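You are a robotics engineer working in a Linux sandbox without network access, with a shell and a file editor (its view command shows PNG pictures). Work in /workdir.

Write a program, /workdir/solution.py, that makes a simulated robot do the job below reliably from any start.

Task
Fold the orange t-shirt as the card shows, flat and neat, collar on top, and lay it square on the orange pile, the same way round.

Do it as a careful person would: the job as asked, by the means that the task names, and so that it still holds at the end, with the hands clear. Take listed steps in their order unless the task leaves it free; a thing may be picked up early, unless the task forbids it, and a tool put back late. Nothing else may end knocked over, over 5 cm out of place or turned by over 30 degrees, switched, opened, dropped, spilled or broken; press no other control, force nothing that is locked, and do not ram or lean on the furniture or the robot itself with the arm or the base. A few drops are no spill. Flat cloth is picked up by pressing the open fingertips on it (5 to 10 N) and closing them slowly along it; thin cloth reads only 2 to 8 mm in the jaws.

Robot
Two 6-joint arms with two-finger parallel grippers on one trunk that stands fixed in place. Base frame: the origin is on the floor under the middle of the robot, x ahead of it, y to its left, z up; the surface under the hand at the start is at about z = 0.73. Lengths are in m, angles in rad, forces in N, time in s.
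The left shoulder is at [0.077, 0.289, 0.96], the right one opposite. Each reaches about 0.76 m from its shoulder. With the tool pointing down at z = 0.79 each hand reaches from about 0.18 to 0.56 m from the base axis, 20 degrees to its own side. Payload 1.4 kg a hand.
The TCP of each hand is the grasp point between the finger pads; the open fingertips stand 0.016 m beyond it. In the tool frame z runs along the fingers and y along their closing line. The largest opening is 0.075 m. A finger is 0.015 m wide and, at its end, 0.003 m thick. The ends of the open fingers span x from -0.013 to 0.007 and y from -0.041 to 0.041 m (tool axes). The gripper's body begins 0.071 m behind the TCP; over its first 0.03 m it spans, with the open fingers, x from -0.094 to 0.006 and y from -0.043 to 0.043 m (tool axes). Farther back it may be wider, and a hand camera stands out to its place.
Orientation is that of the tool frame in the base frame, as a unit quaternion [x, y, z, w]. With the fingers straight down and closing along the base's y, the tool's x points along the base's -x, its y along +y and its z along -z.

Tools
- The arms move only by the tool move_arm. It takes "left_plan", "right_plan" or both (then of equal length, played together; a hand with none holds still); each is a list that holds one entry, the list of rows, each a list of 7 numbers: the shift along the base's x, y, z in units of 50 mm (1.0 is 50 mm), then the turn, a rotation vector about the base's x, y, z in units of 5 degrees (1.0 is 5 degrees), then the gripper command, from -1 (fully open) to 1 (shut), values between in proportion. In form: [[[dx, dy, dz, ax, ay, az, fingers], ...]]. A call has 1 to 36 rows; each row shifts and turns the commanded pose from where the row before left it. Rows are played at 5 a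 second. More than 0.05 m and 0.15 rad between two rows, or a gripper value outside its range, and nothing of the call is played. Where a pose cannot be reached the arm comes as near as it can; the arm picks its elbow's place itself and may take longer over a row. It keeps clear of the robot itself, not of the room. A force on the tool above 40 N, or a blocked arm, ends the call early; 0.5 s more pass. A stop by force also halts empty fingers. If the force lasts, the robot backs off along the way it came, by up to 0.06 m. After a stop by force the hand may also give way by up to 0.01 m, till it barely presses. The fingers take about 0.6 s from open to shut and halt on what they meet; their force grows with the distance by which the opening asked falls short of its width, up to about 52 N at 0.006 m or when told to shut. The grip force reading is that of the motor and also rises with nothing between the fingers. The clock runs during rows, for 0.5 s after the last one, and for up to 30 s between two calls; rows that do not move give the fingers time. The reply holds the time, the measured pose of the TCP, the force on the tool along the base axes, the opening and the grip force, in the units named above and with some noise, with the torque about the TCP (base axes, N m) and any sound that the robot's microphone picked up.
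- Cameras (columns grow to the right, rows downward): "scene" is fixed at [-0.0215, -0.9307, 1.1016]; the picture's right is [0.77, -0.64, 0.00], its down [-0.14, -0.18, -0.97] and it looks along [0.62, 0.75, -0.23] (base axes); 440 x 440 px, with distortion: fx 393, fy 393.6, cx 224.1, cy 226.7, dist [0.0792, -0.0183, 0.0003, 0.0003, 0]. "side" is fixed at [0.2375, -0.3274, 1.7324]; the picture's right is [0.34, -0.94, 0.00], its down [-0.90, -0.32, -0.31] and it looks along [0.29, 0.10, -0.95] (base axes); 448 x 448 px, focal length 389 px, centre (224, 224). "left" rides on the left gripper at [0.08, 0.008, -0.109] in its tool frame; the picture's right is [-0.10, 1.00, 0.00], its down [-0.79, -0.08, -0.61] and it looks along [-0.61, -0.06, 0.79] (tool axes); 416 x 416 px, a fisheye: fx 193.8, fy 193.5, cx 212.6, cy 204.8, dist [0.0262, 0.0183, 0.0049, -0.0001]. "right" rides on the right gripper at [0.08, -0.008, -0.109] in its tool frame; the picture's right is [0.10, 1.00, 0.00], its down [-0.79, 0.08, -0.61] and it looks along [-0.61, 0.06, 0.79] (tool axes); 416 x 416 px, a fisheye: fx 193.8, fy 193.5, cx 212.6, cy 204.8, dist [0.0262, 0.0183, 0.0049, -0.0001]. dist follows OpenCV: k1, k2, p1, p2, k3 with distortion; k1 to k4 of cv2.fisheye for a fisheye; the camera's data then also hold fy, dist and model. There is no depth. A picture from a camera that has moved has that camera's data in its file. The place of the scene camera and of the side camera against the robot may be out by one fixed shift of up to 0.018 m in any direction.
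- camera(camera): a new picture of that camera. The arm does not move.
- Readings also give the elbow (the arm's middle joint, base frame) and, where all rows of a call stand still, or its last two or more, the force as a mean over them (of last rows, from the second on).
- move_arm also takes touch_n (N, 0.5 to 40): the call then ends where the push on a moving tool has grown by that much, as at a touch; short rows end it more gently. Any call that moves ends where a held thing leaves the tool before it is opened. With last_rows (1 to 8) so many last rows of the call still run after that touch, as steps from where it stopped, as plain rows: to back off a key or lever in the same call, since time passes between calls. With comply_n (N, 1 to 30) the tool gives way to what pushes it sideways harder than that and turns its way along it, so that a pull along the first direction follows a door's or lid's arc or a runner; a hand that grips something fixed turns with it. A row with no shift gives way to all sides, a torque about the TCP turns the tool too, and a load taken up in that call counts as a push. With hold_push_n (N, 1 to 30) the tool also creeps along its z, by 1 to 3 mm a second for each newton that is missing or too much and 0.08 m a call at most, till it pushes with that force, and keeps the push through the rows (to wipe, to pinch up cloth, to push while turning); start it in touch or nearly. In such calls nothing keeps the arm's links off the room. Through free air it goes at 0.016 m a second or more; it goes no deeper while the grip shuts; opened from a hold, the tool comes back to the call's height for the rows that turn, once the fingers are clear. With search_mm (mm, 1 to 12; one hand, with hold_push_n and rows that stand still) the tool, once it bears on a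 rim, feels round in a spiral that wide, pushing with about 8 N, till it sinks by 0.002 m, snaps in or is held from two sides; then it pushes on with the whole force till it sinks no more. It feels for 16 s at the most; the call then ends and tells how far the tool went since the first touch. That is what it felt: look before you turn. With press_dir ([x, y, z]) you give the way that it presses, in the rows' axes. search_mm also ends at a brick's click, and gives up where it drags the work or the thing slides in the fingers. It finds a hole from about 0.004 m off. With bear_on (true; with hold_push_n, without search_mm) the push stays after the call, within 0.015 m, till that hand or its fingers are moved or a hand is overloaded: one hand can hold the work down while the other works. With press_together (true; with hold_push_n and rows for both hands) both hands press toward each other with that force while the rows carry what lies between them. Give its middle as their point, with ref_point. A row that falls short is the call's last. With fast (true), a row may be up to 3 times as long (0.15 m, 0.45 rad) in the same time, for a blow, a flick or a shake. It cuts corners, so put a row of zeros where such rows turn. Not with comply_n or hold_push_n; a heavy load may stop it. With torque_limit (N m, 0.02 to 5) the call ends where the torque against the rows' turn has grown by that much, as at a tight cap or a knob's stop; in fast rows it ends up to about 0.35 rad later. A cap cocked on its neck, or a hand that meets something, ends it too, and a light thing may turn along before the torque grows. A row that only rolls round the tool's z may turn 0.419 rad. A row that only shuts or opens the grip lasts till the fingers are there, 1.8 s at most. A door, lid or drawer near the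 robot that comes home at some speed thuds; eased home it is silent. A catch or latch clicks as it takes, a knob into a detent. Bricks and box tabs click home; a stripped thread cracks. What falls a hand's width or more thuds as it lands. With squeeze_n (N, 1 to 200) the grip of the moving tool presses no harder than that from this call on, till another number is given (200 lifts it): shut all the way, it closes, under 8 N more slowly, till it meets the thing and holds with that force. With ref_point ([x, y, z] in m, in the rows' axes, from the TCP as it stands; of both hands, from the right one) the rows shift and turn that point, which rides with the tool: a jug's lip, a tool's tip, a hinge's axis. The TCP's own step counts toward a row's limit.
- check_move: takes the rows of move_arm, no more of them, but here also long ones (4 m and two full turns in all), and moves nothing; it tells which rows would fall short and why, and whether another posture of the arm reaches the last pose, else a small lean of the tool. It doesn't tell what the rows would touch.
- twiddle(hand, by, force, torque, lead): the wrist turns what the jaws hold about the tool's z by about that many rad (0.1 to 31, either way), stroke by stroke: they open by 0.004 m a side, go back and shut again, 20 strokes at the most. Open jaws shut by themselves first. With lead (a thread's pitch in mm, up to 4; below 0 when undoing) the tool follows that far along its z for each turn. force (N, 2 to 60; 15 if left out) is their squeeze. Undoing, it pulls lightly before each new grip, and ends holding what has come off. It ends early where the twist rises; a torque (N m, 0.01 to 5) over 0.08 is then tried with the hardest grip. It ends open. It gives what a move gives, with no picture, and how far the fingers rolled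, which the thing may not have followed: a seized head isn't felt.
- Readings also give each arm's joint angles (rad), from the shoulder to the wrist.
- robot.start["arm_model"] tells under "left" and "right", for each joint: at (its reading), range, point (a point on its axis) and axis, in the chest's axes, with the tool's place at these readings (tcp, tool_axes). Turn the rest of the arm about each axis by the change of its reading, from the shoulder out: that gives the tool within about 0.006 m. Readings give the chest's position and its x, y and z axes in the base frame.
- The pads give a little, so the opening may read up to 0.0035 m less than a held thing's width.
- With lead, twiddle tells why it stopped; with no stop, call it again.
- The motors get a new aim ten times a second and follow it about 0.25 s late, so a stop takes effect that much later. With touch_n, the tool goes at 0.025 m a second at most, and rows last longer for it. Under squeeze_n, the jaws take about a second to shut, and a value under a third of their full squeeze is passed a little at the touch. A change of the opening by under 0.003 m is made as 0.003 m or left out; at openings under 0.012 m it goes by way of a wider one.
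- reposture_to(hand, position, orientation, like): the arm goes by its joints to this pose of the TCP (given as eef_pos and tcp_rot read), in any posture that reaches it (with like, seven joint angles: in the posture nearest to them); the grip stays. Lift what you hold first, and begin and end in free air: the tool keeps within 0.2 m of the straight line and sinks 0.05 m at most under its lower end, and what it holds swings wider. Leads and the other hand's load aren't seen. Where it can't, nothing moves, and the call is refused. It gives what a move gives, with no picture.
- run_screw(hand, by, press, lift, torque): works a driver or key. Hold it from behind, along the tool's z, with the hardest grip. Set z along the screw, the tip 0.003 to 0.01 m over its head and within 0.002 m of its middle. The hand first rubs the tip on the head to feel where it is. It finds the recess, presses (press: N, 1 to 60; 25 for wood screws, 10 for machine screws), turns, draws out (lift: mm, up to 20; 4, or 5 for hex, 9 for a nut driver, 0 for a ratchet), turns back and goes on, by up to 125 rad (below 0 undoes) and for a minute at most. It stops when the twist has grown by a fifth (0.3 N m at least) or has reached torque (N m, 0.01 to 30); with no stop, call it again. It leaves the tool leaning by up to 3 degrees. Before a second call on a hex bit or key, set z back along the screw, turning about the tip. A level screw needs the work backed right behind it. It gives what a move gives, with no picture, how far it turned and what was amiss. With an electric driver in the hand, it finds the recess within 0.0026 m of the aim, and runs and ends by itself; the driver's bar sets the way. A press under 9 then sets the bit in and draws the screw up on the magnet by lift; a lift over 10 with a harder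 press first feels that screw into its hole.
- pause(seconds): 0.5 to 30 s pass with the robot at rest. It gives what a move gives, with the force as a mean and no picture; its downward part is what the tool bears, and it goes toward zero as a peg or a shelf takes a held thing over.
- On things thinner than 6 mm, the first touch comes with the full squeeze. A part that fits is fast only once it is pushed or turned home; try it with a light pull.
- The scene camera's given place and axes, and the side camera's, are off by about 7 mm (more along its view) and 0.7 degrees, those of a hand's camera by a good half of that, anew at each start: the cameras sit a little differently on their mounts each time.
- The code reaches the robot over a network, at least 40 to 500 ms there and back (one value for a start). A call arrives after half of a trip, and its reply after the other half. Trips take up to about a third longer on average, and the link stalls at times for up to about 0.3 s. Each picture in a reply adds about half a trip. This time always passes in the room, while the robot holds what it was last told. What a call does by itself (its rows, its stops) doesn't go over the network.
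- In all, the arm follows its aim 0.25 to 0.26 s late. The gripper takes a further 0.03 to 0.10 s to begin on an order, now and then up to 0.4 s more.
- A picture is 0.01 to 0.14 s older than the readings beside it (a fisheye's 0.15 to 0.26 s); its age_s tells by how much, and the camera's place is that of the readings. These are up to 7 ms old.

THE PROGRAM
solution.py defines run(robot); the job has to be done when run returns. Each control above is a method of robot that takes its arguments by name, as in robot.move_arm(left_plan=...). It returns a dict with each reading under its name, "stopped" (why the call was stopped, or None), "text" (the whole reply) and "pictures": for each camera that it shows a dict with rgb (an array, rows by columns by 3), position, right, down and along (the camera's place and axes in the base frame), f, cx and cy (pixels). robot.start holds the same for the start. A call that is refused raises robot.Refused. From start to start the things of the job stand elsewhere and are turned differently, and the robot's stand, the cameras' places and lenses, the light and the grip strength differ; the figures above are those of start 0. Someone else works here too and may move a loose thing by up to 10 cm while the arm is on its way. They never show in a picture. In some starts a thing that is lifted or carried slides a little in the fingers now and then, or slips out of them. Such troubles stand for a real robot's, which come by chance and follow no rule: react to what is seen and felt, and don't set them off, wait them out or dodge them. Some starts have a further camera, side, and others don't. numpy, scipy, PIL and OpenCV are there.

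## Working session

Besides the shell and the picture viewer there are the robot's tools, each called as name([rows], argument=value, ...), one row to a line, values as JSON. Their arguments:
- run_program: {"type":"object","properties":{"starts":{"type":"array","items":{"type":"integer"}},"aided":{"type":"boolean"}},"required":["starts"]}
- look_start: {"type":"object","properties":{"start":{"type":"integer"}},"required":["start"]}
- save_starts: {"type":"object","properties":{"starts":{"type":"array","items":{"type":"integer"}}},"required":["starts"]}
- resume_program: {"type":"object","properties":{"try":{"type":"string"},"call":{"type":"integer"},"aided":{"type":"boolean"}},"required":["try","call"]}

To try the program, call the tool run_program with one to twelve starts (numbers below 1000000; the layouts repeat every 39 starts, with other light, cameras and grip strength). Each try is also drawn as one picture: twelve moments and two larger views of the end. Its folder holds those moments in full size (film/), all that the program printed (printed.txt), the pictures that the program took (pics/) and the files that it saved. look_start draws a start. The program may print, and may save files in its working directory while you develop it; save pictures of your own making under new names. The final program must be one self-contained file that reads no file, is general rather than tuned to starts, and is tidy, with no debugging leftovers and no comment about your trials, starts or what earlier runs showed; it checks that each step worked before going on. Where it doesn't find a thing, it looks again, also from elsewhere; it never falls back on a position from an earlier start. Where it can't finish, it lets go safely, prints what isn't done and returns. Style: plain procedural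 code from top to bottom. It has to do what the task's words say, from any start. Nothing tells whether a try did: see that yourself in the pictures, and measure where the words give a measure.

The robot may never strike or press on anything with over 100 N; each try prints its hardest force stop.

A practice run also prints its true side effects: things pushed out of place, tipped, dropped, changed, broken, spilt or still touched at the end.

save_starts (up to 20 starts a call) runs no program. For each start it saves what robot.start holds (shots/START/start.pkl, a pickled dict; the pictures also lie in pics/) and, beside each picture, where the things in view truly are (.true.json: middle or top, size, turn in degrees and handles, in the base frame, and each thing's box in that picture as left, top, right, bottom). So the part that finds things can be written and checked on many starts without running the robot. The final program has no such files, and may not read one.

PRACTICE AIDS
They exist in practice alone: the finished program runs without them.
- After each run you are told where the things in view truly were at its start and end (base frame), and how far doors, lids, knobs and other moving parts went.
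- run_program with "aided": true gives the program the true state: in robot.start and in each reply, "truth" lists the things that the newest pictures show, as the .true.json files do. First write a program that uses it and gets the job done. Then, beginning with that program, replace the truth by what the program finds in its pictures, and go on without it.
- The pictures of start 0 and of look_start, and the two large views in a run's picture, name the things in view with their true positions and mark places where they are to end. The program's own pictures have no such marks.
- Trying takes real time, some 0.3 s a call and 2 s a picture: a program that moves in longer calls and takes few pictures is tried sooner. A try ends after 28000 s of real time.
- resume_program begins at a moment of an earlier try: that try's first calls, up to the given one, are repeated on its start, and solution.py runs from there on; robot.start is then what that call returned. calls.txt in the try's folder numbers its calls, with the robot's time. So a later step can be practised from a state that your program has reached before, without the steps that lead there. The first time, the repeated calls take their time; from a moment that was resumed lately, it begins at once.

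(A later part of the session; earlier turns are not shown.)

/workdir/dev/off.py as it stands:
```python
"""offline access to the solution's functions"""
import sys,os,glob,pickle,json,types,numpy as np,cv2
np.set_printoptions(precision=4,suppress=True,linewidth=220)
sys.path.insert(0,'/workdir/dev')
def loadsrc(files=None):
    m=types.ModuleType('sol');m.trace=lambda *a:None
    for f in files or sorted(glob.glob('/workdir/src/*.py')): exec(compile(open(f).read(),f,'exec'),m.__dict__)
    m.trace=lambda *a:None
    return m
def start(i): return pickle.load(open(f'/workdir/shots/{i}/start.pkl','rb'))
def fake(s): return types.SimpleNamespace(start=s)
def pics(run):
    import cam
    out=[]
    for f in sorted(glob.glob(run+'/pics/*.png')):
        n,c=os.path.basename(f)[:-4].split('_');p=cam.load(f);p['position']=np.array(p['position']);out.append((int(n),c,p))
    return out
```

```bash
cd /workdir && cat src/c_job.py
```

```text
# ---------------------------------------------------------------- the steps
# Each takes the shirt's frame, its rim in that frame and the number of tries so far, and returns where it should lie.

def turn_sideways(frame, rim, tries):
    """Slide the flat shirt a quarter turn, so that its hem lies at the left hand and its collar at the right."""
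    y = placed(frame, MIDDLE)[1]
    stops = [(0.47, y + 0.085, -0.47), (0.475, y + 0.09, -1.1), (0.475, min(y + 0.095, 0.18), -1.64)]
    spots = {'left': ((0.11, 0.14), tool(0)), 'right': ((0.39, -0.15), tool(90))}
    return slide(frame, MIDDLE, stops, spots, TABLE + CLOTH)


def turn_face_down(frame, rim, tries):
    """Lift the shirt by the line of its first side fold and lay it away from the robot: face down, that side in."""
    v = -HALF_WIDTH - 0.008
    ends = {'left': crossing(edge(rim, (0, -0.16), (0, 0), 0.02), [(0, v), (1, v)])[0] + 0.012,
            'right': crossing(edge(rim, (0.486, -0.078), (0.451, -0.169), 0.02), [(0, v), (1, v)])[0] - 0.014}
    pinch({hand: (point(frame, ends[hand] + 0.004 * tries * s, v, TABLE + CLOTH), facing(hand))
           for hand, s in SIDE.items()}, 0.04 + 0.004 * tries)
    (x, y), half = grip_span()

    def carry(*ways):
        return {hand: [((x, y + s * (half + 0.003), z), tool(-90 * s, tilt), 0, 0) for x, z, tilt in ways]
                for hand, s in SIDE.items()}

    move(carry((x, 0.79, 0), (x, 0.93, 8), (0.3, 1.05, 25), (0.255, 1.085, 30),
               *[(0.247 + 0.002 * k, 1.1 + 0.008 * k, 32) for k in range(6)]), speed=0.18, rest=5)
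    check_hold()
    move(carry((0.305, 1.112, 30), (0.375, 1.067, 26), (0.45, 1.005, 22), (0.51, 0.945, 19), (0.555, 0.895, 19),
               (0.593, 0.86, 23), (0.623, 0.82, 27), (0.647, 0.787, 31), (0.666, 0.761, 35), (0.675, 0.75, 36)),
         speed=0.7)
    move({hand: [(S.goal[hand][0] + z * UP, None, 0.03, 0) for z in (0.0005, 0.001, 0.0015, 0.002, 0.07)]
          for hand in HANDS}, speed=0.18)
    return frame_at((0.69 - HALF_WIDTH, y - 0.013), -np.pi / 2, MIDDLE)


def fold_second_side(frame, rim, tries):
    """Take the near side by its hem corner and its sleeve's tip, and fold it in to leave the card's width."""
    far = edge(rim, (0.04, HALF_WIDTH), (0.42, HALF_WIDTH))
    corner = crossing(edge(rim, (0.02, -0.182), (0.26, -0.182), 0.04), edge(rim, (0, -0.16), (0, 0.08)))
    neck = edge(rim, (NECK, -0.03), (NECK, 0.03), 0.025)[:, 0].mean()
    cuff = rim[near((0.37, -0.27), 0.07)(rim)]
    if len(cuff) < 3:
        raise Again('the sleeve was not found')
    out = cuff @ [0.236, -0.972]
    tip = cuff[out > out.max() - 0.003].mean(0)
    opening, onward = 0.034 + 0.004 * tries, direction(frame, 0, 1)
    places = {'left': corner + [0.013, 0], 'right': tip + [-0.005, 0.002]}
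    hold = {hand: facing(hand, 0, np.degrees(frame[2]) + 90) for hand in HANDS}
    pinch({hand: (point(frame, u, v + opening / 2 + 0.003 * tries, TABLE + CLOTH), hold[hand])
           for hand, (u, v) in places.items()}, opening)
    ways = {}
    curl = np.clip([neck - 0.101, -0.279] - tip, [-0.015, -0.008], [0.015, 0.008])
    for hand, spread, tilt, top in (('left', 0, 25, 0.747), ('right', curl, 37, 0.753)):
        held = local_to(frame, where(hand)[0][:2])
        u, v = held + spread
        fold = beside(far, held[0]) - 2 * HALF_WIDTH - 0.002
        radius = fold - v - opening / 2
        arc = ((-0.6, -0.004, 0.42, 0.742, 0), (0, 0.004, 0.92, 0.74, 0.2), (0.55, -0.002, 0.5, 0.75, 0.6),
               (1, -0.014, 0, top + 0.006, 1), (1, -0.012, 0, top, 1))
        ways[hand] = [(point(frame, held[0], held[1] + 0.004, 0.754), None, 0, 0)]
        ways[hand] += [(point(frame, u, fold + a * radius + b, z + k * radius), tilted(hold[hand], t * tilt, onward))
                       for a, b, k, z, t in arc]
    move(ways, speed=0.14, rest=1)
    check_hold()
    let_go(onward, 0.05, 0.045)
    return frame


def strip_sides(rim):
    """The two long edges of the shirt with its sides in, which have to be about the card's width apart."""
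    left, right = (edge(rim, (0.02, s * HALF_WIDTH), (0.44, s * HALF_WIDTH)) for s in (1, -1))
    if abs((left - right)[:, 1].mean() - 2 * HALF_WIDTH) > 0.035:
        raise Failed('the sides are not folded in to the right width')
    return left, right


def turn_collar_away(frame, rim, tries):
    """Slide the shirt a quarter turn back, so that its hem lies near the robot."""
    strip_sides(rim)
    y = placed(frame, MIDDLE)[1]
    lane = np.clip(y - 0.105, -0.02, 0.06)
    stops = [(0.49, (y + lane) / 2 + 0.01, -np.pi / 4), (0.485, lane, 0.12)]
    spots = {'left': ((0.07, 0), tool(-90)), 'right': ((0.42, -0.06), tool(0))}
    return slide(frame, MIDDLE, stops, spots, TABLE + 2 * CLOTH, 20)


def far_hold(tip):
    """The most upright orientation in which the left hand reaches a place over the pile with the packet."""
    options = sorted(((lean, more) for lean in range(42, 81, 3) for more in (10, 20, 30)), key=lambda o: o[0] + o[1] / 2)
    return max((facing('left', lean, np.degrees(S.pile[2]) + more) for lean, more in options),
               key=lambda R: min(room('left', tip, R), 0.02))


def left_reaches(u, v, z, spare=0.003):
    tip = point(S.pile, u, v, z)
    return room('left', tip, far_hold(tip)) > spare


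def left_grip():
    """How far from the packet's middle line the left hand has to hold it to reach the pile's far end."""
    return next((v for v in np.arange(0.072, 0.086, 0.002) if left_reaches(LAY_END - PLEAT, v, LAY_HEIGHT)), 0.086)


def fold_hem_up(frame, rim, tries):
    """Take the hem by its corners and lay it, in a taut arc, on the shoulders."""
    left, right = strip_sides(rim)
    hem = edge(rim, (0, -0.08), (0, 0.08))
    corners = {'left': crossing(left, hem), 'right': crossing(right, hem)}
    fold = edge(rim, (NECK, -0.03), (NECK, 0.03), 0.02)[:, 0].mean() - LENGTH
    opening, onward = HEM_OPEN + 0.005 * tries, direction(frame, 1, 0)
    hold = {hand: facing(hand, 33, np.degrees(frame[2])) for hand in HANDS}
    pinch({hand: (point(frame, *corners[hand] + [opening / 2 - 0.002 + 0.003 * tries, -0.012 * s], TABLE + 2 * CLOTH),
                  hold[hand]) for hand, s in SIDE.items()}, opening, 6)
    held = {hand: local_to(frame, where(hand)[0][:2]) for hand in HANDS}
    half = min((corners['left'][1] - corners['right'][1]) / 2 - 0.007, grip_span()[1] + 0.008)
    start, middle = (held['left'][1] + held['right'][1]) / 2, (left[1, 1] + right[1, 1]) / 2
    end = start + middle - (corners['left'][1] + corners['right'][1]) / 2 - (left_grip() - 0.072) / 2
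    arc = ((-0.93, -0.015, 0.12, 0.745, 0), (-0.5, -0.005, 0.55, 0.74, 0), (-0.05, 0, 1, 0.731, 3),
           (0.1, 0, 1, 0.731, 6), (0.55, 0, 0.55, 0.745, 22), (1, -0.01, 0, HEM_END, 45))
    ways = {}
    for hand, s in SIDE.items():
        radius = fold - 0.007 - held[hand][0] - opening / 2
        ways[hand] = [(point(frame, fold + a * radius + b, np.interp(a, [-1, 1], [start, end]) + s * half,
                             z + k * radius), tilted(hold[hand], tilt, onward), 0, 0) for a, b, k, z, tilt in arc]
    move(ways, speed=0.17, rest=1)
    check_hold()
    let_go(onward, 0.04, 0.027)
    return np.r_[placed(frame, [fold + PACKET[1, 0], middle]), frame[2] - np.pi]


def turn_round(frame, rim, tries):
    """Slide the packet beside the pile and a quarter turn on, toward lying with its open end near the robot."""
    lane, stroke = max(S.pile[1] + 0.31, -0.05), np.radians(92)
    stops = [(min(frame[0], 0.44), (frame[1] + lane) / 2, frame[2] + 0.15), (0.405, lane, frame[2] + stroke)]
    spots = {hand: (spin2(-stroke / 2 - frame[2]) @ [0, 0.0935 * s] + [0.01, 0], facing(hand, 29, -30))
             for hand, s in SIDE.items()}
    return slide(frame, (0.01, 0), stops, spots, 0.74)


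def packet_hold(hand, heading, lean=40):
    """The left hand leans in, for reach. The right one stands more upright, with its camera inboard."""
    return facing(hand, lean, heading) if hand == 'left' else tool(heading - 90, 16, heading + 90)


def take_packet(frame, rim, pleat):
    """Pinch hem and shoulders together; return how far left of the packet's middle line the hands' middle is."""
    heading, inward = np.degrees(frame[2]), direction(frame, 1, 0)
    middle = np.mean([beside(edge(rim, (-0.085, s * HALF_WIDTH), (0.085, s * HALF_WIDTH)), -0.05) for s in (1, -1)])
    across, opening = {'left': middle + left_grip(), 'right': middle - 0.072}, min(pleat + 0.008, WIDEST)
    shoulders = rim[(rim[:, 0] < -0.08) & (np.abs(rim[:, 1:] - list(across.values())).min(1) < 0.008), 0]
    if len(shoulders) < 4:
        raise Again("the packet's open end was not found")
    u = np.median(shoulders) + pleat - opening / 2
    move({'right': [(point(frame, u, across['right'], 0.93), packet_hold('right', heading))]})
    pinch({hand: (point(frame, u, across[hand], 0.737), tilted(packet_hold(hand, heading), 6, inward))
           for hand in HANDS}, opening, 5, BOTH_HALVES)
    return local_to(frame, grip_span()[0])[1] - middle


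def turn_over_onto_pile(frame, rim, tries):
    """Lift the packet by its open end till it hangs, and lay it on the pile from the near edge on, collar up."""
    move({'left': [((0.36, 0.25, 0.95), facing('left', 25, np.degrees(frame[2])))]})
    S.pile = find_pile(look_right([(S.pile[:2] + [0.06, 0], 0), (S.pile[:2] + [0, -0.06], -90)]), frame[:2], 0.17)
    pleat = PLEAT + 0.011 * tries
    aside = take_packet(frame, rim, pleat) + 0.003
    centre, half = grip_span()
    half, hang = half + 0.002, PILE_TOP + LENGTH - pleat + 0.014
    heading, onward = np.degrees(S.pile[2]), direction(S.pile, 1, 0)
    first = max(LAY_START, (PLATE[0] + 0.007 - S.pile[0] + half * abs(onward[1])) / onward[0])
    end = LAY_END - pleat
    start = np.r_[centre, frame[2]]
    midway = (start + np.r_[placed(S.pile, [first, 0]), S.pile[2]]) / 2

    def carried(at, u, z, lean=40):
        return {hand: (point(at, u, s * half, z), packet_hold(hand, np.degrees(at[2]), lean), 0, 0)
                for hand, s in SIDE.items()}

    def on_way(s, t):
        """Where over the pile a hand is after a share of the way along it."""
        rise = np.interp(t, [0, 0.27, 0.66, 0.88, 1], [1, 0.82, 0.46, 0.2, 0])
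        return np.array([first + t * (end - first + s * SKEW / 2), aside + s * half + t * shift,
                         LAY_HEIGHT + rise * (hang - LAY_HEIGHT + s * SKEW / 2)])

    shift = next((d for d in np.arange(0, 0.01, 0.002)
                  if left_reaches(end + SKEW / 2, aside + half + d, LAY_HEIGHT)), 0.01)
    last = next((t for t in np.arange(1, 0.6, -0.03) if left_reaches(*on_way(1, t))), 0.6)
    stretched = far_hold(point(S.pile, *on_way(1, last)))

    def laid(t, higher=0.0, further=0.0):
        left = stretched if t > 0.5 else facing('left', 60, min(heading, 90 * t - 10 - 0.3 * heading))
        right = tilted(packet_hold('right', heading), np.interp(t, [0.66, 1], [0, 8]), onward)
        return {'left': (point(S.pile, *on_way(1, min(t, last)) + [0, further, higher]), left, 0, 0),
                'right': (point(S.pile, *on_way(-1, t) + [0, further, higher]), right, 0, 0)}

    move(paths(carried(start, 0.01, 0.8), carried(start, 0.04, 0.88), carried(start, 0.09, 0.95),
               carried(start, 0.09, hang + 0.035, 45), carried(midway, 0.03, hang + 0.035, 50),
               laid(0, 0.035, 0.03), laid(0, 0.032, 0.008), laid(0, 0.03)), speed=0.13, rest=6)
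    settle(HANDS, 0.004, 1)
    check_hold()
    move(paths(*[laid(t) for t in (0, 0.27, 0.66, 0.88, 1)]), speed=0.12, rest=2)
    let_go(onward, 0.05, 0.116 - end)
    move({'left': [(where('left')[0] + [0, 0.1, 0.06], facing('left', 55)), ((0.36, 0.2, 0.97), facing('left', 25))]})
    return S.pile


def stroke_collar():
    """Stroke the top toward the collar with the right hand's open fingers, so that the pinched end lies flat."""
    heading, ways = np.degrees(S.pile[2]), [raised('right', 0.86)]
    for v in (-0.048, 0.048):
        ways += [(point(S.pile, u, v, PILE_TOP + z), tool(heading, 20, heading), 0.048, 0)
                 for u, z in ((-0.01, 0.07), (0, 0.032), (0.05, 0.025), (0.13, 0.022), (0.135, 0.07))]
    move({'right': ways}, speed=0.12)


def pat_flat(u):
    """Pat a row across the packet with the right hand's open fingers."""
    ways = [raised('right', 0.86)]
    for v in (0.08, 0.04, 0, -0.04, -0.08):
        ways += [(point(S.pile, u, v, PILE_TOP + z), tool(np.degrees(S.pile[2]) - 90), 0.045, 0)
                 for z in (0.06, 0.02, 0.007, 0.006, 0.02, 0.06)]
    move({'right': ways}, speed=0.15)


def overhang():
    """How far the cloth is seen to stand out beyond the pile's outline."""
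    rim = local_to(S.pile, rim_of(look_right([(S.pile[:2] + [0.07, 0], 0)]), PILE_TOP + 0.01))
    out = outline_distance(PILE, rim)
    return np.percentile(np.r_[0, out[out < 0.12]], 97)


def do(step, outline, guess, z):
    """Find the shirt in the shape that the last step should have left, and do the next, up to three times."""
    for tries in range(3):
        guess, rim = find(outline, guess, z)
        try:
            return step(guess, rim, tries)
        except Again as trouble:
            reason = str(trouble)
    raise Failed(reason)


def give_up():
    """Lower what the hands hold, open them and lift them clear."""
    for hand in HANDS:
        S.goal[hand] = (*where(hand), S.opening[hand], 0.0)
    try:
        if any(S.opening[hand] == 0 and width(hand) > HELD for hand in HANDS):
            move({hand: [(np.minimum(np.maximum(where(hand)[0], [0.3, -1, 0]), [1, 1, 0.83]),)] for hand in HANDS}, 0.12)
        move({hand: [(None, None, WIDEST), (None,), (None,), raised(hand, 0.92)] for hand in HANDS}, 0.12)
    except (Failed, S.robot.Refused) as trouble:
        print('The hands could not be lifted clear:', trouble)


def run(robot):
    begin(robot)
    steps = (('turning the shirt sideways', turn_sideways, OUTLINE, 0.003),
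             ('turning it face down', turn_face_down, OUTLINE, 0.003),
             ('folding its sides in', fold_second_side, ONE_SIDE_IN, 0.003),
             ('turning its hem toward the robot', turn_collar_away, STRIP, 0.007),
             ('folding its hem up', fold_hem_up, STRIP, 0.007),
             ('turning the packet sideways', turn_round, PACKET, 0.011),
             ('turning its open end toward the robot', turn_round, PACKET, 0.011),
             ('turning it over onto the pile', turn_over_onto_pile, PACKET, 0.011))
    todo = [name for name, *_ in steps] + ['smoothing it']
    try:
        frame, views = survey()
        S.pile = find_pile(views, placed(frame, MIDDLE), 0.27)
        for _, step, outline, height in steps:
            frame = do(step, outline, frame, TABLE + height)
            todo.pop(0)
        stroke_collar()
        pat_flat(-0.077)
        pat_flat(-0.01)
        if overhang() > 0.03:
            print('Not done: the shirt is on the pile, but not square with it.')
    except (Failed, robot.Refused) as trouble:
        give_up()
        print('Stopped, because %s. Not done: %s.' % (trouble, ', '.join(todo)))
```

```bash
cd /workdir && cat dev/harness.py dev/v1.py dev/build.sh
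```

```text
# ---- dev harness
import os,re,time,pickle,builtins
np.set_printoptions(precision=4,suppress=True,linewidth=220)
LOG=open('log.txt','w');T0=time.time();DRY=False
_m=re.search(r'start(\d+)',os.getcwd());START=int(_m.group(1)) if _m else -1
def note(*a): builtins.print(*a,file=LOG,flush=True)
REC=[]
def trace(steps):
    if DRY: return
    REC.append((dict(S.aim),{k:v for k,v in S.now.items() if k not in('pictures','truth')}));pickle.dump(REC,open('rec.pkl','wb'))
    r=S.now;notes=[l[:200] for l in r['text'].split('\n') if 'reach' in l or 'sound' in l.lower() or 'short' in l]
    note('  t=%.1f w=%.0f'%(r['time'],time.time()-T0),*['%s %s err%s F%s w%.4f g%.0f'%(h[0],where(h)[0],np.round((where(h)[0]-S.goal[h][0])*1e3).astype(int),np.round(r[h+'_force']).astype(int),r[h+'_grip_width'],r[h+'_finger_force']) for h in steps],r['stopped'] or '',*notes)
NPIC=[0]
def save(name,im):
    NPIC[0]+=1;cv2.imwrite('v%02d_%s.jpg'%(NPIC[0],name),im[:,:,::-1],[1,92])
def composite(views,z=TABLE+CLOTH,x=(0.1,0.8),y=(-0.6,0.5),res=0.0015,marks=()):
    xy=grid(x[0],x[1],y[0],y[1],res)[::-1,::-1];P=np.concatenate([xy,np.full(xy.shape[:2]+(1,),z)],-1)
    tot=np.zeros(xy.shape[:2]+(3,));W=np.zeros(xy.shape[:2])
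    for v in views:
        d=P-eye(v)[0];w=(1.0001-sample(v,v.hidden.astype(np.float32),P))*(d[...,2]/(d**2).sum(-1))**8
        tot+=w[...,None]*sample(v,v.picture['rgb'],P);W+=w
    im=(tot/W[...,None]).astype(np.uint8).copy();o=im.copy()
    px=lambda p:(int(round((xy[0,0,1]-p[1])/res)),int(round((xy[0,0,0]-p[0])/res)))
    for g in np.arange(-1,1,0.1):
        cv2.line(o,px((g,1)),px((g,-1)),(0,255,255),1);cv2.line(o,px((0,g)),px((1,g)),(0,255,255),1)
    im=cv2.addWeighted(im,0.8,o,0.2,0)
    for g in np.arange(-1,1,0.1):
        cv2.putText(im,'%.1f'%g,(2,px((g,0))[1]),0,0.4,(0,0,255),1);cv2.putText(im,'%.1f'%g,(px((0,g))[0],12),0,0.4,(0,0,255),1)
    for m in marks:
        m=np.atleast_2d(m)
        if len(m)==1: cv2.circle(im,px(m[0]),3,(0,255,0),1)
        else: cv2.polylines(im,[np.array([px(p) for p in m])],True,(0,0,255),1)
    return im
def snap(name,*cams):
    if DRY: return
    for c in cams[::-1]:
        try: r=S.robot.camera(camera=c)
        except Exception as e: continue
        save(name+'_'+c,r['pictures'][c]['rgb'])
    for t in r.get('truth',[]):
        if t['name']=='orange t-shirt': note('   truth',dict({k:v for k,v in t.items() if k not in('name','box')},snap=name))
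        elif t['name'].startswith('folded') and t['centre'][2]>0.75: note('   pile',name,t['centre'],t['yaw'])
def keep_state():
    pickle.dump({k:getattr(S,k) for k in('error','mount','base','middle','pile')},open('state.pkl','wb'))
def top_views(name):
    V=[];pile=S.pile;c=at_height(pile[:2],0.79)
    for d in((-0.06,0.07),(0.07,0.07),(0.07,-0.07),(-0.06,-0.07),(0,0)):
        cam=at_height(placed(pile,d),1.04);a=c-cam;R0=tool(-30,0.7*np.degrees(np.arctan2(np.hypot(*a[:2]),-a[2])),np.degrees(np.arctan2(a[1],a[0])));R=R0
        for _ in range(2):
            tip=cam-R@(S.mount['right'][0]-TIP);R=reachable('right',tip,R0)
        move({'right':[raised('right',0.87),(tip,R,WIDEST)][len(V)>0:]},rest=3);V+=take('right')
    if not DRY:
        pickle.dump([(v.hand,v.picture) for v in V],open('set_%s.pkl'%name,'wb'));snap(name,'scene');keep_state()
def resume(robot):
    S.robot,S.now,S.expected=robot,robot.start,None
    for k in('error','base','middle'): setattr(S,k,{h:np.array(v) for h,v in STATE[k].items()})
    for k in('mount','aim'): setattr(S,k,{h:tuple(np.array(x) for x in v) for h,v in STATE[k].items()})
    S.opening={h:WIDEST for h in HANDS};S.goal={h:(*where(h),WIDEST,0.0) for h in HANDS};S.pile=np.array(STATE['pile'])
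def wrap(f):
    old=globals()[f.__name__.lstrip('_')];globals()[f.__name__.lstrip('_')]=lambda *a,**k:f(old,*a,**k)
STAGE=['start']
@wrap
def _play(old,steps,fast=False):
    try: old(steps,fast)
    finally: trace(steps)
@wrap
def _do(old,step,*a):
    STAGE[0]=step.__name__;note('STEP',step.__name__);keep_state();return old(step,*a)
NAMES=dict(turn_sideways='flat',turn_face_down='turned',fold_second_side='flipped',turn_collar_away='sides',fold_hem_up='strip',turn_round='packet',turn_over_onto_pile='round')
@wrap
def _spot(old,*a,**k):
    f,c=old(*a,**k);note('  spot',f,'cover %.2f'%c);return f,c
@wrap
def _look(old,c):
    S.seen=old(c);return S.seen
@wrap
def _find(old,outline,guess,z):
    f,rim=old(outline,guess,z);name=NAMES.get(STAGE[0],STAGE[0]);name='half' if name=='packet' and guess[2]>-2.3 else name;note('SEE',name,'guess',guess,'found',f)
    c=placed(f,(outline.min(0)+outline.max(0))/2);r=0.33 if len(outline)>4 else 0.2
    save(name,composite(S.seen,z,x=(c[0]-r,c[0]+r),y=(c[1]-r,c[1]+r),res=r/250,marks=[placed(f,outline)]));snap(name,'scene')
    pickle.dump([(v.hand,v.picture) for v in S.seen],open('set_%s.pkl'%name,'wb'))
    return f,rim
@wrap
def _find_pile(old,*a):
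    f=old(*a);note('PILE',f);return f
AGREE=[False]
@wrap
def _agreement(old,views,*a):
    x=old(views,*a);note('AGREE',STAGE[0],'%.3f'%x)
    if not DRY: pickle.dump(([(v.hand,v.picture) for v in views],a),open('hover_%s.pkl'%STAGE[0],'wb'))
    return x if AGREE[0] else 1.0
@wrap
def _pinch(old,*a,**k):
    try: old(*a,**k);note('PINCH',STAGE[0],['%.4f'%width(h) for h in HANDS])
    except Again as e: note('AGAIN',STAGE[0],e);raise
@wrap
def _check_hold(old):
    note('HOLD',STAGE[0],['%.4f'%width(h) for h in HANDS])
    if STAGE[0]=='turn_over_onto_pile':
        snap('carry','scene')
    old()
@wrap
def _let_go(old,*a):
    if STAGE[0]=='turn_over_onto_pile': snap('laid','scene','right')
    old(*a)
@wrap
def _overhang(old):
    x=old();note('OVERHANG %.4f'%x);return x
def extent(name):
    """the shirt's true picture box from straight above each edge"""
    out=[]
    for d in((-0.115,0),(0,0.1),(0.115,0),(0,-0.1)):
        a=S.pile[2]-np.pi/2;Rc=np.array([[np.sin(a),-np.cos(a),0],[-np.cos(a),-np.sin(a),0],[0,0,-1]]).T;R0=Rc@S.mount['right'][1].T;R0=Rot.from_matrix(R0).as_matrix();R=R0
        cam=at_height(placed(S.pile,d),1.04)
        for _ in range(2): tip=cam-R@(S.mount['right'][0]-TIP);R=reachable('right',tip,R0)
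        move({'right':[(tip,R,WIDEST)]},rest=3)
        if DRY: continue
        r=S.robot.camera(camera='right');out.append((r['pictures']['right'],r.get('truth')))
    pickle.dump(out,open('extent_%s.pkl'%name,'wb'))
@wrap
def _begin(old,robot):
    old(robot)
    if DRY: return
    real=robot.move_arm
    class R:
        Refused=robot.Refused;start=robot.start;camera=staticmethod(robot.camera);pause=staticmethod(robot.pause)
        @staticmethod
        def move_arm(**k):
            r=real(**k)
            if r['stopped']: note('STOP',r['time'],r['stopped'][:200])
            return r
    S.robot=R
ORDER=[9,12,14,8,15,19,0,10,3,11,1,16]
_i=ORDER.index(START%39) if START%39 in ORDER else 0
PLEAT=[0.060,0.066][_i%2]
HEM_END=[0.768,0.757][(_i//2)%2]
LENGTH=[0.241,0.237,0.241][_i//4]
note('VAR pleat',PLEAT,'hem',HEM_END,'len',LENGTH)
AGREE[0]=True
@wrap
def _stroke_collar(old):
    top_views('end0');old();snap('end1','scene')
@wrap
def _overhang(old):
    top_views('end2');extent('end2');return old()
#!/bin/bash
# usage: build.sh experiment.py
cd /workdir; cat src/*.py dev/harness.py dev/$1 > solution.py; python3 -c "import ast;ast.parse(open('/workdir/solution.py').read())"
```

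```bash
cd /workdir && sed -i 's/HEM_OPEN + 0.005/0.031 + 0.005/' src/c_job.py && bash dev/build.sh v1.py && cat dev/mock.py | head -80; time python3 dev/mock.py 0 1 3 4 9 12 10 11 14 16 17 18 2>&1 | tail -120
```

```text
"""dry run of solution.py on an ideal robot: prints the room to limits for each call"""
import sys;sys.path.insert(0,'/workdir/dev')
from off import *
import gap as GAP
from scipy.spatial.transform import Rotation as Rot
class Mock:
    class Refused(Exception): pass
    def __init__(s,m,n):
        s.m=m;s.start=start(n);s.r=dict(s.start);s.aim={h:(np.array(s.r[h+'_eef_pos']),Rot.from_quat(s.r[h+'_tcp_rot']).as_matrix()) for h in m.HANDS};s.n=0
    def move_arm(s,fast=False,**k):
        m=s.m;s.r=dict(s.r,stopped=None,text='');out=[]
        A=dict(s.aim);gm=(9,)
        for i in range(len(list(k.values())[0][0])):
            for h in m.HANDS:
                if h+'_plan' in k: r=k[h+'_plan'][0][i];A[h]=A[h][0]+np.array(r[:3])*.05,m.turn(np.radians(r[3:6])*5)@A[h][1]
            g=GAP.gap(m,A);g=(g[0]-(0.04 if 'fore' in g or 'upper' in g else 0),)+g[1:];gm=min(gm,g)
        if gm[0]<0.02: out.append('GAP %.3f %s %s t=%.0f'%(*gm,s.r['time']))
        for h in m.HANDS:
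            if h+'_plan' not in k: continue
            rows=k[h+'_plan'][0];p,R=s.aim[h];rm=9;cz=9;pl=9
            for r in rows:
                assert np.linalg.norm(r[:3])<=1+2*fast and np.linalg.norm(r[3:6])*5<=8.59*(1+2*fast)
                p=p+np.array(r[:3])*.05;R=m.turn(np.radians(r[3:6])*5)@R;rm=min(rm,m.chain(h,p,R)[2])
                c=p+R@[0.08,0,-0.109];cz=min(cz,c[2])
                if c[2]<0.91: pl=min(pl,c[0])
            s.aim[h]=p,R;s.r[h+'_eef_pos']=p;s.r[h+'_tcp_rot']=Rot.from_matrix(R).as_quat();s.r[h+'_finger_force']=50;s.r[h+'_grip_width']=max(0.0045,(1-rows[-1][6])/2*.075)
            if rm<0.003 or cz<0.765 or pl<0.185: out.append('%s to %s room %.3f camz %.3f camx %.3f'%(h,m.S.goal[h][0],rm,cz,pl))
        s.r['time']+=0.2*len(rows)+0.8;s.n+=1;assert len(rows)<=36
        if out: print('  call',s.n,getattr(m,'STAGE',[''])[0],*out)
        return s.r
    def camera(s,camera): return s.start
    def pause(s,seconds): s.r['time']+=seconds;return s.r
def dry(n):
    os.makedirs('/tmp/dry_start%d'%n,exist_ok=True);os.chdir('/tmp/dry_start%d'%n)
    m=types.ModuleType('sol');exec(compile(open('/workdir/solution.py').read(),'solution.py','exec'),m.__dict__)
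    t=json.load(open(glob.glob('/workdir/shots/%d/pics/*scene.true.json'%(n%39))[0]))['things'];t=[x for x in t if x['name']=='orange t-shirt'][0]
    fr=np.array([t['neck'][0]-0.484,t['neck'][1],0]);m.survey=lambda:(fr,[]);m.DRY=True;import truths;tp=truths.pile(n)[0];pile=np.r_[tp['centre'][:2],np.radians(tp['yaw']+90)]
    m.take=lambda *a:[];m.find_pile=lambda *a:pile;m.agreement=lambda *a:1;m.overhang=lambda:0
    def find(outline,guess,z):
        m.look(m.placed(guess,(outline.min(0)+outline.max(0))/2));m.S.expected=outline,guess,z
        return guess,np.vstack([np.linspace(a,b,40) for a,b in zip(outline,np.roll(outline,-1,0))])
    m.find=find
    r=Mock(m,n%39);print('start',n,fr,pile);m.run(r);print('  time %.0f calls %d'%(r.r['time'],r.n))
if __name__=='__main__':
    for n in sys.argv[1:]: dry(int(n))
start 0 [ 0.224 -0.05   0.   ] [ 0.345  -0.417   0.0349]
  call 47 turn_round left to [0.6634 0.0584 0.74  ] room 0.028 camz 0.752 camx 0.669
  call 48 turn_round left to [0.3377 0.015  0.74  ] room 0.019 camz 0.757 camx 0.217
  call 49 turn_round GAP 0.016 rail rail t=126
  call 56 turn_round GAP 0.014 rail rail t=142
  call 68 turn_over_onto_pile GAP 0.020 rail upper t=171
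  call 69 turn_over_onto_pile GAP 0.020 rail upper t=179
  call 71 turn_over_onto_pile GAP 0.019 rail upper t=181
  call 72 turn_over_onto_pile left to [ 0.4878 -0.3062  0.854 ] room 0.017 camz 0.762 camx 0.397
  time 238 calls 84
start 1 [ 0.174 -0.05   0.   ] [ 0.351  -0.454   0.3665]
  call 47 turn_round left to [0.6595 0.0579 0.74  ] room 0.032 camz 0.753 camx 0.665
  call 48 turn_round left to [0.3377 0.015  0.74  ] room 0.020 camz 0.760 camx 0.217
  call 49 turn_round GAP 0.016 rail rail t=125
  call 56 turn_round GAP 0.014 rail rail t=142
  call 68 turn_over_onto_pile GAP -0.025 rail upper t=171
  call 69 turn_over_onto_pile GAP -0.012 rail upper t=179
  call 70 turn_over_onto_pile GAP -0.020 rail upper t=181
  call 71 turn_over_onto_pile GAP -0.016 rail upper t=182
  time 240 calls 84
start 3 [0.224 0.1   0.   ] [ 0.372  -0.257  -0.0873]
  call 32 turn_collar_away right to [0.661  0.0208 0.736 ] room 0.017 camz 0.744 camx 0.431
  time 236 calls 83
start 4 [0.174 0.    0.   ] [ 0.333  -0.378  -0.2618]
  call 32 turn_collar_away right to [ 0.661  -0.0489  0.736 ] room 0.018 camz 0.765 camx 0.440
  call 49 turn_round GAP 0.015 rail rail t=125
  call 56 turn_round GAP 0.014 rail rail t=142
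  call 71 turn_over_onto_pile left to [ 0.5012 -0.3051  0.854 ] room 0.018 camz 0.758 camx 0.405
  time 236 calls 83
start 9 [0.174 0.    0.   ] [ 0.391  -0.419   0.2269]
  call 32 turn_collar_away right to [ 0.661  -0.0489  0.736 ] room 0.018 camz 0.765 camx 0.440
  call 49 turn_round GAP 0.015 rail rail t=125
  call 56 turn_round GAP 0.014 rail rail t=141
  time 237 calls 84
start 12 [0.174 0.    0.   ] [ 0.317  -0.372   0.0175]
  call 32 turn_collar_away right to [ 0.661  -0.0489  0.736 ] room 0.018 camz 0.765 camx 0.440
  call 49 turn_round GAP 0.015 rail rail t=125
  call 56 turn_round GAP 0.014 rail rail t=142
  time 236 calls 83
start 10 [ 0.224 -0.1    0.   ] [ 0.381  -0.475   0.1396]
  call 32 turn_collar_away right to [ 0.661  -0.0592  0.736 ] room 0.018 camz 0.765 camx 0.445
  call 47 turn_round left to [0.6634 0.0584 0.74  ] room 0.028 camz 0.752 camx 0.669
  call 48 turn_round left to [0.3377 0.015  0.74  ] room 0.019 camz 0.757 camx 0.217
  call 49 turn_round GAP 0.016 rail rail t=126
  call 56 turn_round GAP 0.014 rail rail t=143
  call 71 turn_over_onto_pile left to [ 0.4343 -0.3512  0.794 ] room 0.012 camz 0.755 camx 0.256
  call 72 turn_over_onto_pile left to [ 0.5071 -0.3326  0.8605] room 0.003 camz 0.746 camx 0.389
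  time 240 calls 84
start 11 [0.224 0.1   0.   ] [ 0.449  -0.318   0.2094]
  call 32 turn_collar_away right to [0.661  0.0208 0.736 ] room 0.017 camz 0.744 camx 0.431
  call 48 turn_round GAP 0.004 rail link t=120
  call 49 turn_round GAP -0.002 rail link t=126
  call 55 turn_round GAP 0.004 rail link t=139
  call 56 turn_round GAP -0.001 rail link t=144
  time 239 calls 83
start 14 [0.174 0.    0.   ] [ 0.33   -0.386   0.2618]
  call 32 turn_collar_away right to [ 0.661  -0.0489  0.736 ] room 0.018 camz 0.765 camx 0.440
  call 49 turn_round GAP 0.015 rail rail t=125
  call 56 turn_round GAP 0.014 rail rail t=142
  call 68 turn_over_onto_pile GAP -0.003 rail upper t=170
  call 69 turn_over_onto_pile GAP -0.003 rail upper t=178
  call 70 turn_over_onto_pile GAP 0.007 rail upper t=179
  call 71 turn_over_onto_pile GAP -0.004 rail upper t=181
  time 237 calls 84
start 16 [ 0.224 -0.05   0.   ] [ 0.37   -0.428  -0.0175]
  call 47 turn_round left to [0.6595 0.0579 0.74  ] room 0.032 camz 0.753 camx 0.665
  call 48 turn_round left to [0.3377 0.015  0.74  ] room 0.020 camz 0.760 camx 0.217
  call 49 turn_round GAP 0.016 rail rail t=125
  call 56 turn_round GAP 0.014 rail rail t=142
  call 71 turn_over_onto_pile left to [ 0.4418 -0.3275  0.794 ] room 0.018 camz 0.762 camx 0.290
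  call 72 turn_over_onto_pile left to [ 0.5174 -0.3203  0.8553] room 0.005 camz 0.748 camx 0.403
  time 239 calls 84
start 17 [ 0.174 -0.05   0.   ] [ 0.316  -0.436  -0.0175]
  call 47 turn_round left to [0.6595 0.0579 0.74  ] room 0.032 camz 0.753 camx 0.665
  call 48 turn_round left to [0.3377 0.015  0.74  ] room 0.020 camz 0.760 camx 0.217
  call 49 turn_round GAP 0.016 rail rail t=125
  call 56 turn_round GAP 0.014 rail rail t=142
  call 68 turn_over_onto_pile GAP 0.005 rail upper t=171
  call 69 turn_over_onto_pile GAP 0.005 rail upper t=179
  call 70 turn_over_onto_pile GAP 0.011 rail upper t=180
  call 71 turn_over_onto_pile GAP 0.005 rail upper t=181
  call 72 turn_over_onto_pile left to [ 0.4644 -0.3328  0.854 ] room 0.018 camz 0.746 camx 0.381
  time 240 calls 84
start 18 [ 0.174 -0.05   0.   ] [ 0.317  -0.431   0.0349]
  call 47 turn_round left to [0.6595 0.0579 0.74  ] room 0.032 camz 0.753 camx 0.665
  call 48 turn_round left to [0.3377 0.015  0.74  ] room 0.020 camz 0.760 camx 0.217
  call 49 turn_round GAP 0.016 rail rail t=125
  call 56 turn_round GAP 0.014 rail rail t=142
  call 68 turn_over_onto_pile GAP 0.001 rail upper t=171
  call 69 turn_over_onto_pile GAP 0.001 rail upper t=179
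  call 70 turn_over_onto_pile GAP 0.006 rail upper t=180
  call 71 turn_over_onto_pile GAP 0.001 rail upper t=181
  call 72 turn_over_onto_pile left to [ 0.4598 -0.3202  0.854 ] room 0.018 camz 0.758 camx 0.370
  time 238 calls 84
real	1m6.333s
user	1m6.142s
sys	0m0.138s
```

```bash
cd /workdir && cat dev/gap.py; cat dev/tl.py; cat dev/order.py
```

```text
import sys;sys.path.insert(0,'/workdir/dev')
from off import *
from scipy.spatial.transform import Rotation as Rot
def cloud(m,h,p,R):
    P=m.chain(h,p,R)[0];out=[]
    segs=[(P[1],P[2],0.04,'upper'),(P[2],P[3],0.04,'fore'),(P[3],P[4],0.04,'link'),(P[4],p+R@[-0.044,0,-0.09],0.04,'body'),(p+R@[-0.075,0,-0.085],p+R@[-0.015,0,-0.085],0.035,'rail'),(p+R@[-0.02,0,-0.06],p+R@[0,0,0.005],0.012,'finger'),(p+R@[0,0,-0.11],p+R@[0.08,0,-0.115],0.02,'cam')]
    pts=np.vstack([np.linspace(a,b,8) for a,b,_,_ in segs]);return pts,np.repeat([s[2] for s in segs],8),np.repeat([s[3] for s in segs],8)
def gap(m,poses):
    (a,ra,na),(b,rb,nb)=[cloud(m,h,*poses[h]) for h in m.HANDS]
    d=np.linalg.norm(a[:,None]-b[None],axis=-1)-ra[:,None]-rb[None];i,j=np.unravel_index(d.argmin(),d.shape);return d[i,j],na[i],nb[j]
if __name__=='__main__':
    m=loadsrc()
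    for d in sorted(glob.glob('/workdir/runs/%s_start*'%sys.argv[1])):
        n=int(d.split('start')[1]);m.begin(fake(start(n%39)));R=pickle.load(open(d+'/rec.pkl','rb'));ok=[];bad=[]
        for aim,r in R:
            g=gap(m,{h:(np.array(r[h+'_eef_pos']),Rot.from_quat(r[h+'_tcp_rot']).as_matrix()) for h in m.HANDS})
            (bad if 'meet' in r['text'] else ok).append((round(g[0],3),g[1],g[2],round(r['time'])))
        print(n,'ok',[' '.join(map(str,x)) for x in sorted(ok)[:3]],'| meet',[' '.join(map(str,x)) for x in bad[:4]])
"""truth records of a run by snap name; car/lai/end in the pile's frame, others in the shirt's found frame"""
import sys,glob,re,ast,numpy as np
sys.path.insert(0,'/workdir/dev');import truths,order
np.set_printoptions(precision=3,suppress=True,linewidth=250)
def load(d):
    T={};pile=None;fr=None;L=open(d+'/log.txt').read().split('\n')
    for l in L:
        if l.startswith('SEE'): fr=np.array(re.findall(r'\[([^\]]*)\]',l)[1].split(),float)
        if l.startswith('   truth'): t=ast.literal_eval(l.split('truth',1)[1].strip());t['frame']=fr;T[t['snap']]=t
    for l in L:
        if l.startswith('   pile'):
            k=l.split()[1];c=ast.literal_eval(re.search(r'\[.*\]',l).group(0))
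            if k in T: T[k]['pile']=np.r_[c[:2],np.radians(float(l.split()[-1])+90)]
    return T
def var(d): return ([l.strip()[4:] for l in open(d+'/log.txt') if l.startswith('VAR')]+[''])[0]
def local(f,P,z):
    a=f[2];P=np.atleast_2d(np.array(P,float));R=np.array([[np.cos(a),-np.sin(a)],[np.sin(a),np.cos(a)]])
    return np.round(np.c_[(P[:,:2]-f[:2])@R,P[:,2]-z]*1000).astype(int).tolist()
if __name__=='__main__':
    for d in order.runs(sys.argv[1]):
        n=int(d.split('start')[1]);T=load(d);print(n,var(d))
        tp=truths.pile(n)[0];p0=np.r_[tp['centre'][:2],np.radians(tp['yaw']+90)]
        for k in sys.argv[2:]:
            t=T.get(k)
            if not t: continue
            on=k[:3] in('car','lai','end','mid');fr=t.get('pile',p0) if on else t['frame']
            f=lambda P:local(fr,P,0.771 if on else 0.73);s=lambda x:str(x).replace(' ','')
            print('   ',k,'corn',s([c[:2] for c in f(t['corners'])]),'own',s(f(t['own_corners'])),'neck',s(f(t['neck'])[0]),'top',t['top_z'],*(['pile moved',s(np.round((fr-p0)*[1e3,1e3,57.3]).astype(int).tolist())] if on else []))
import sys,glob
O=[9,12,14,8,15,19,0,10,3,11,1,16]
def runs(r):
    key=lambda d:(lambda n:(O.index(n%39) if n%39 in O else 20+n%39,n))(int(d.split('start')[1]))
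    return sorted(glob.glob('/workdir/runs/%s_start*'%r),key=key)
if __name__=='__main__': print(*runs(sys.argv[1]))
```

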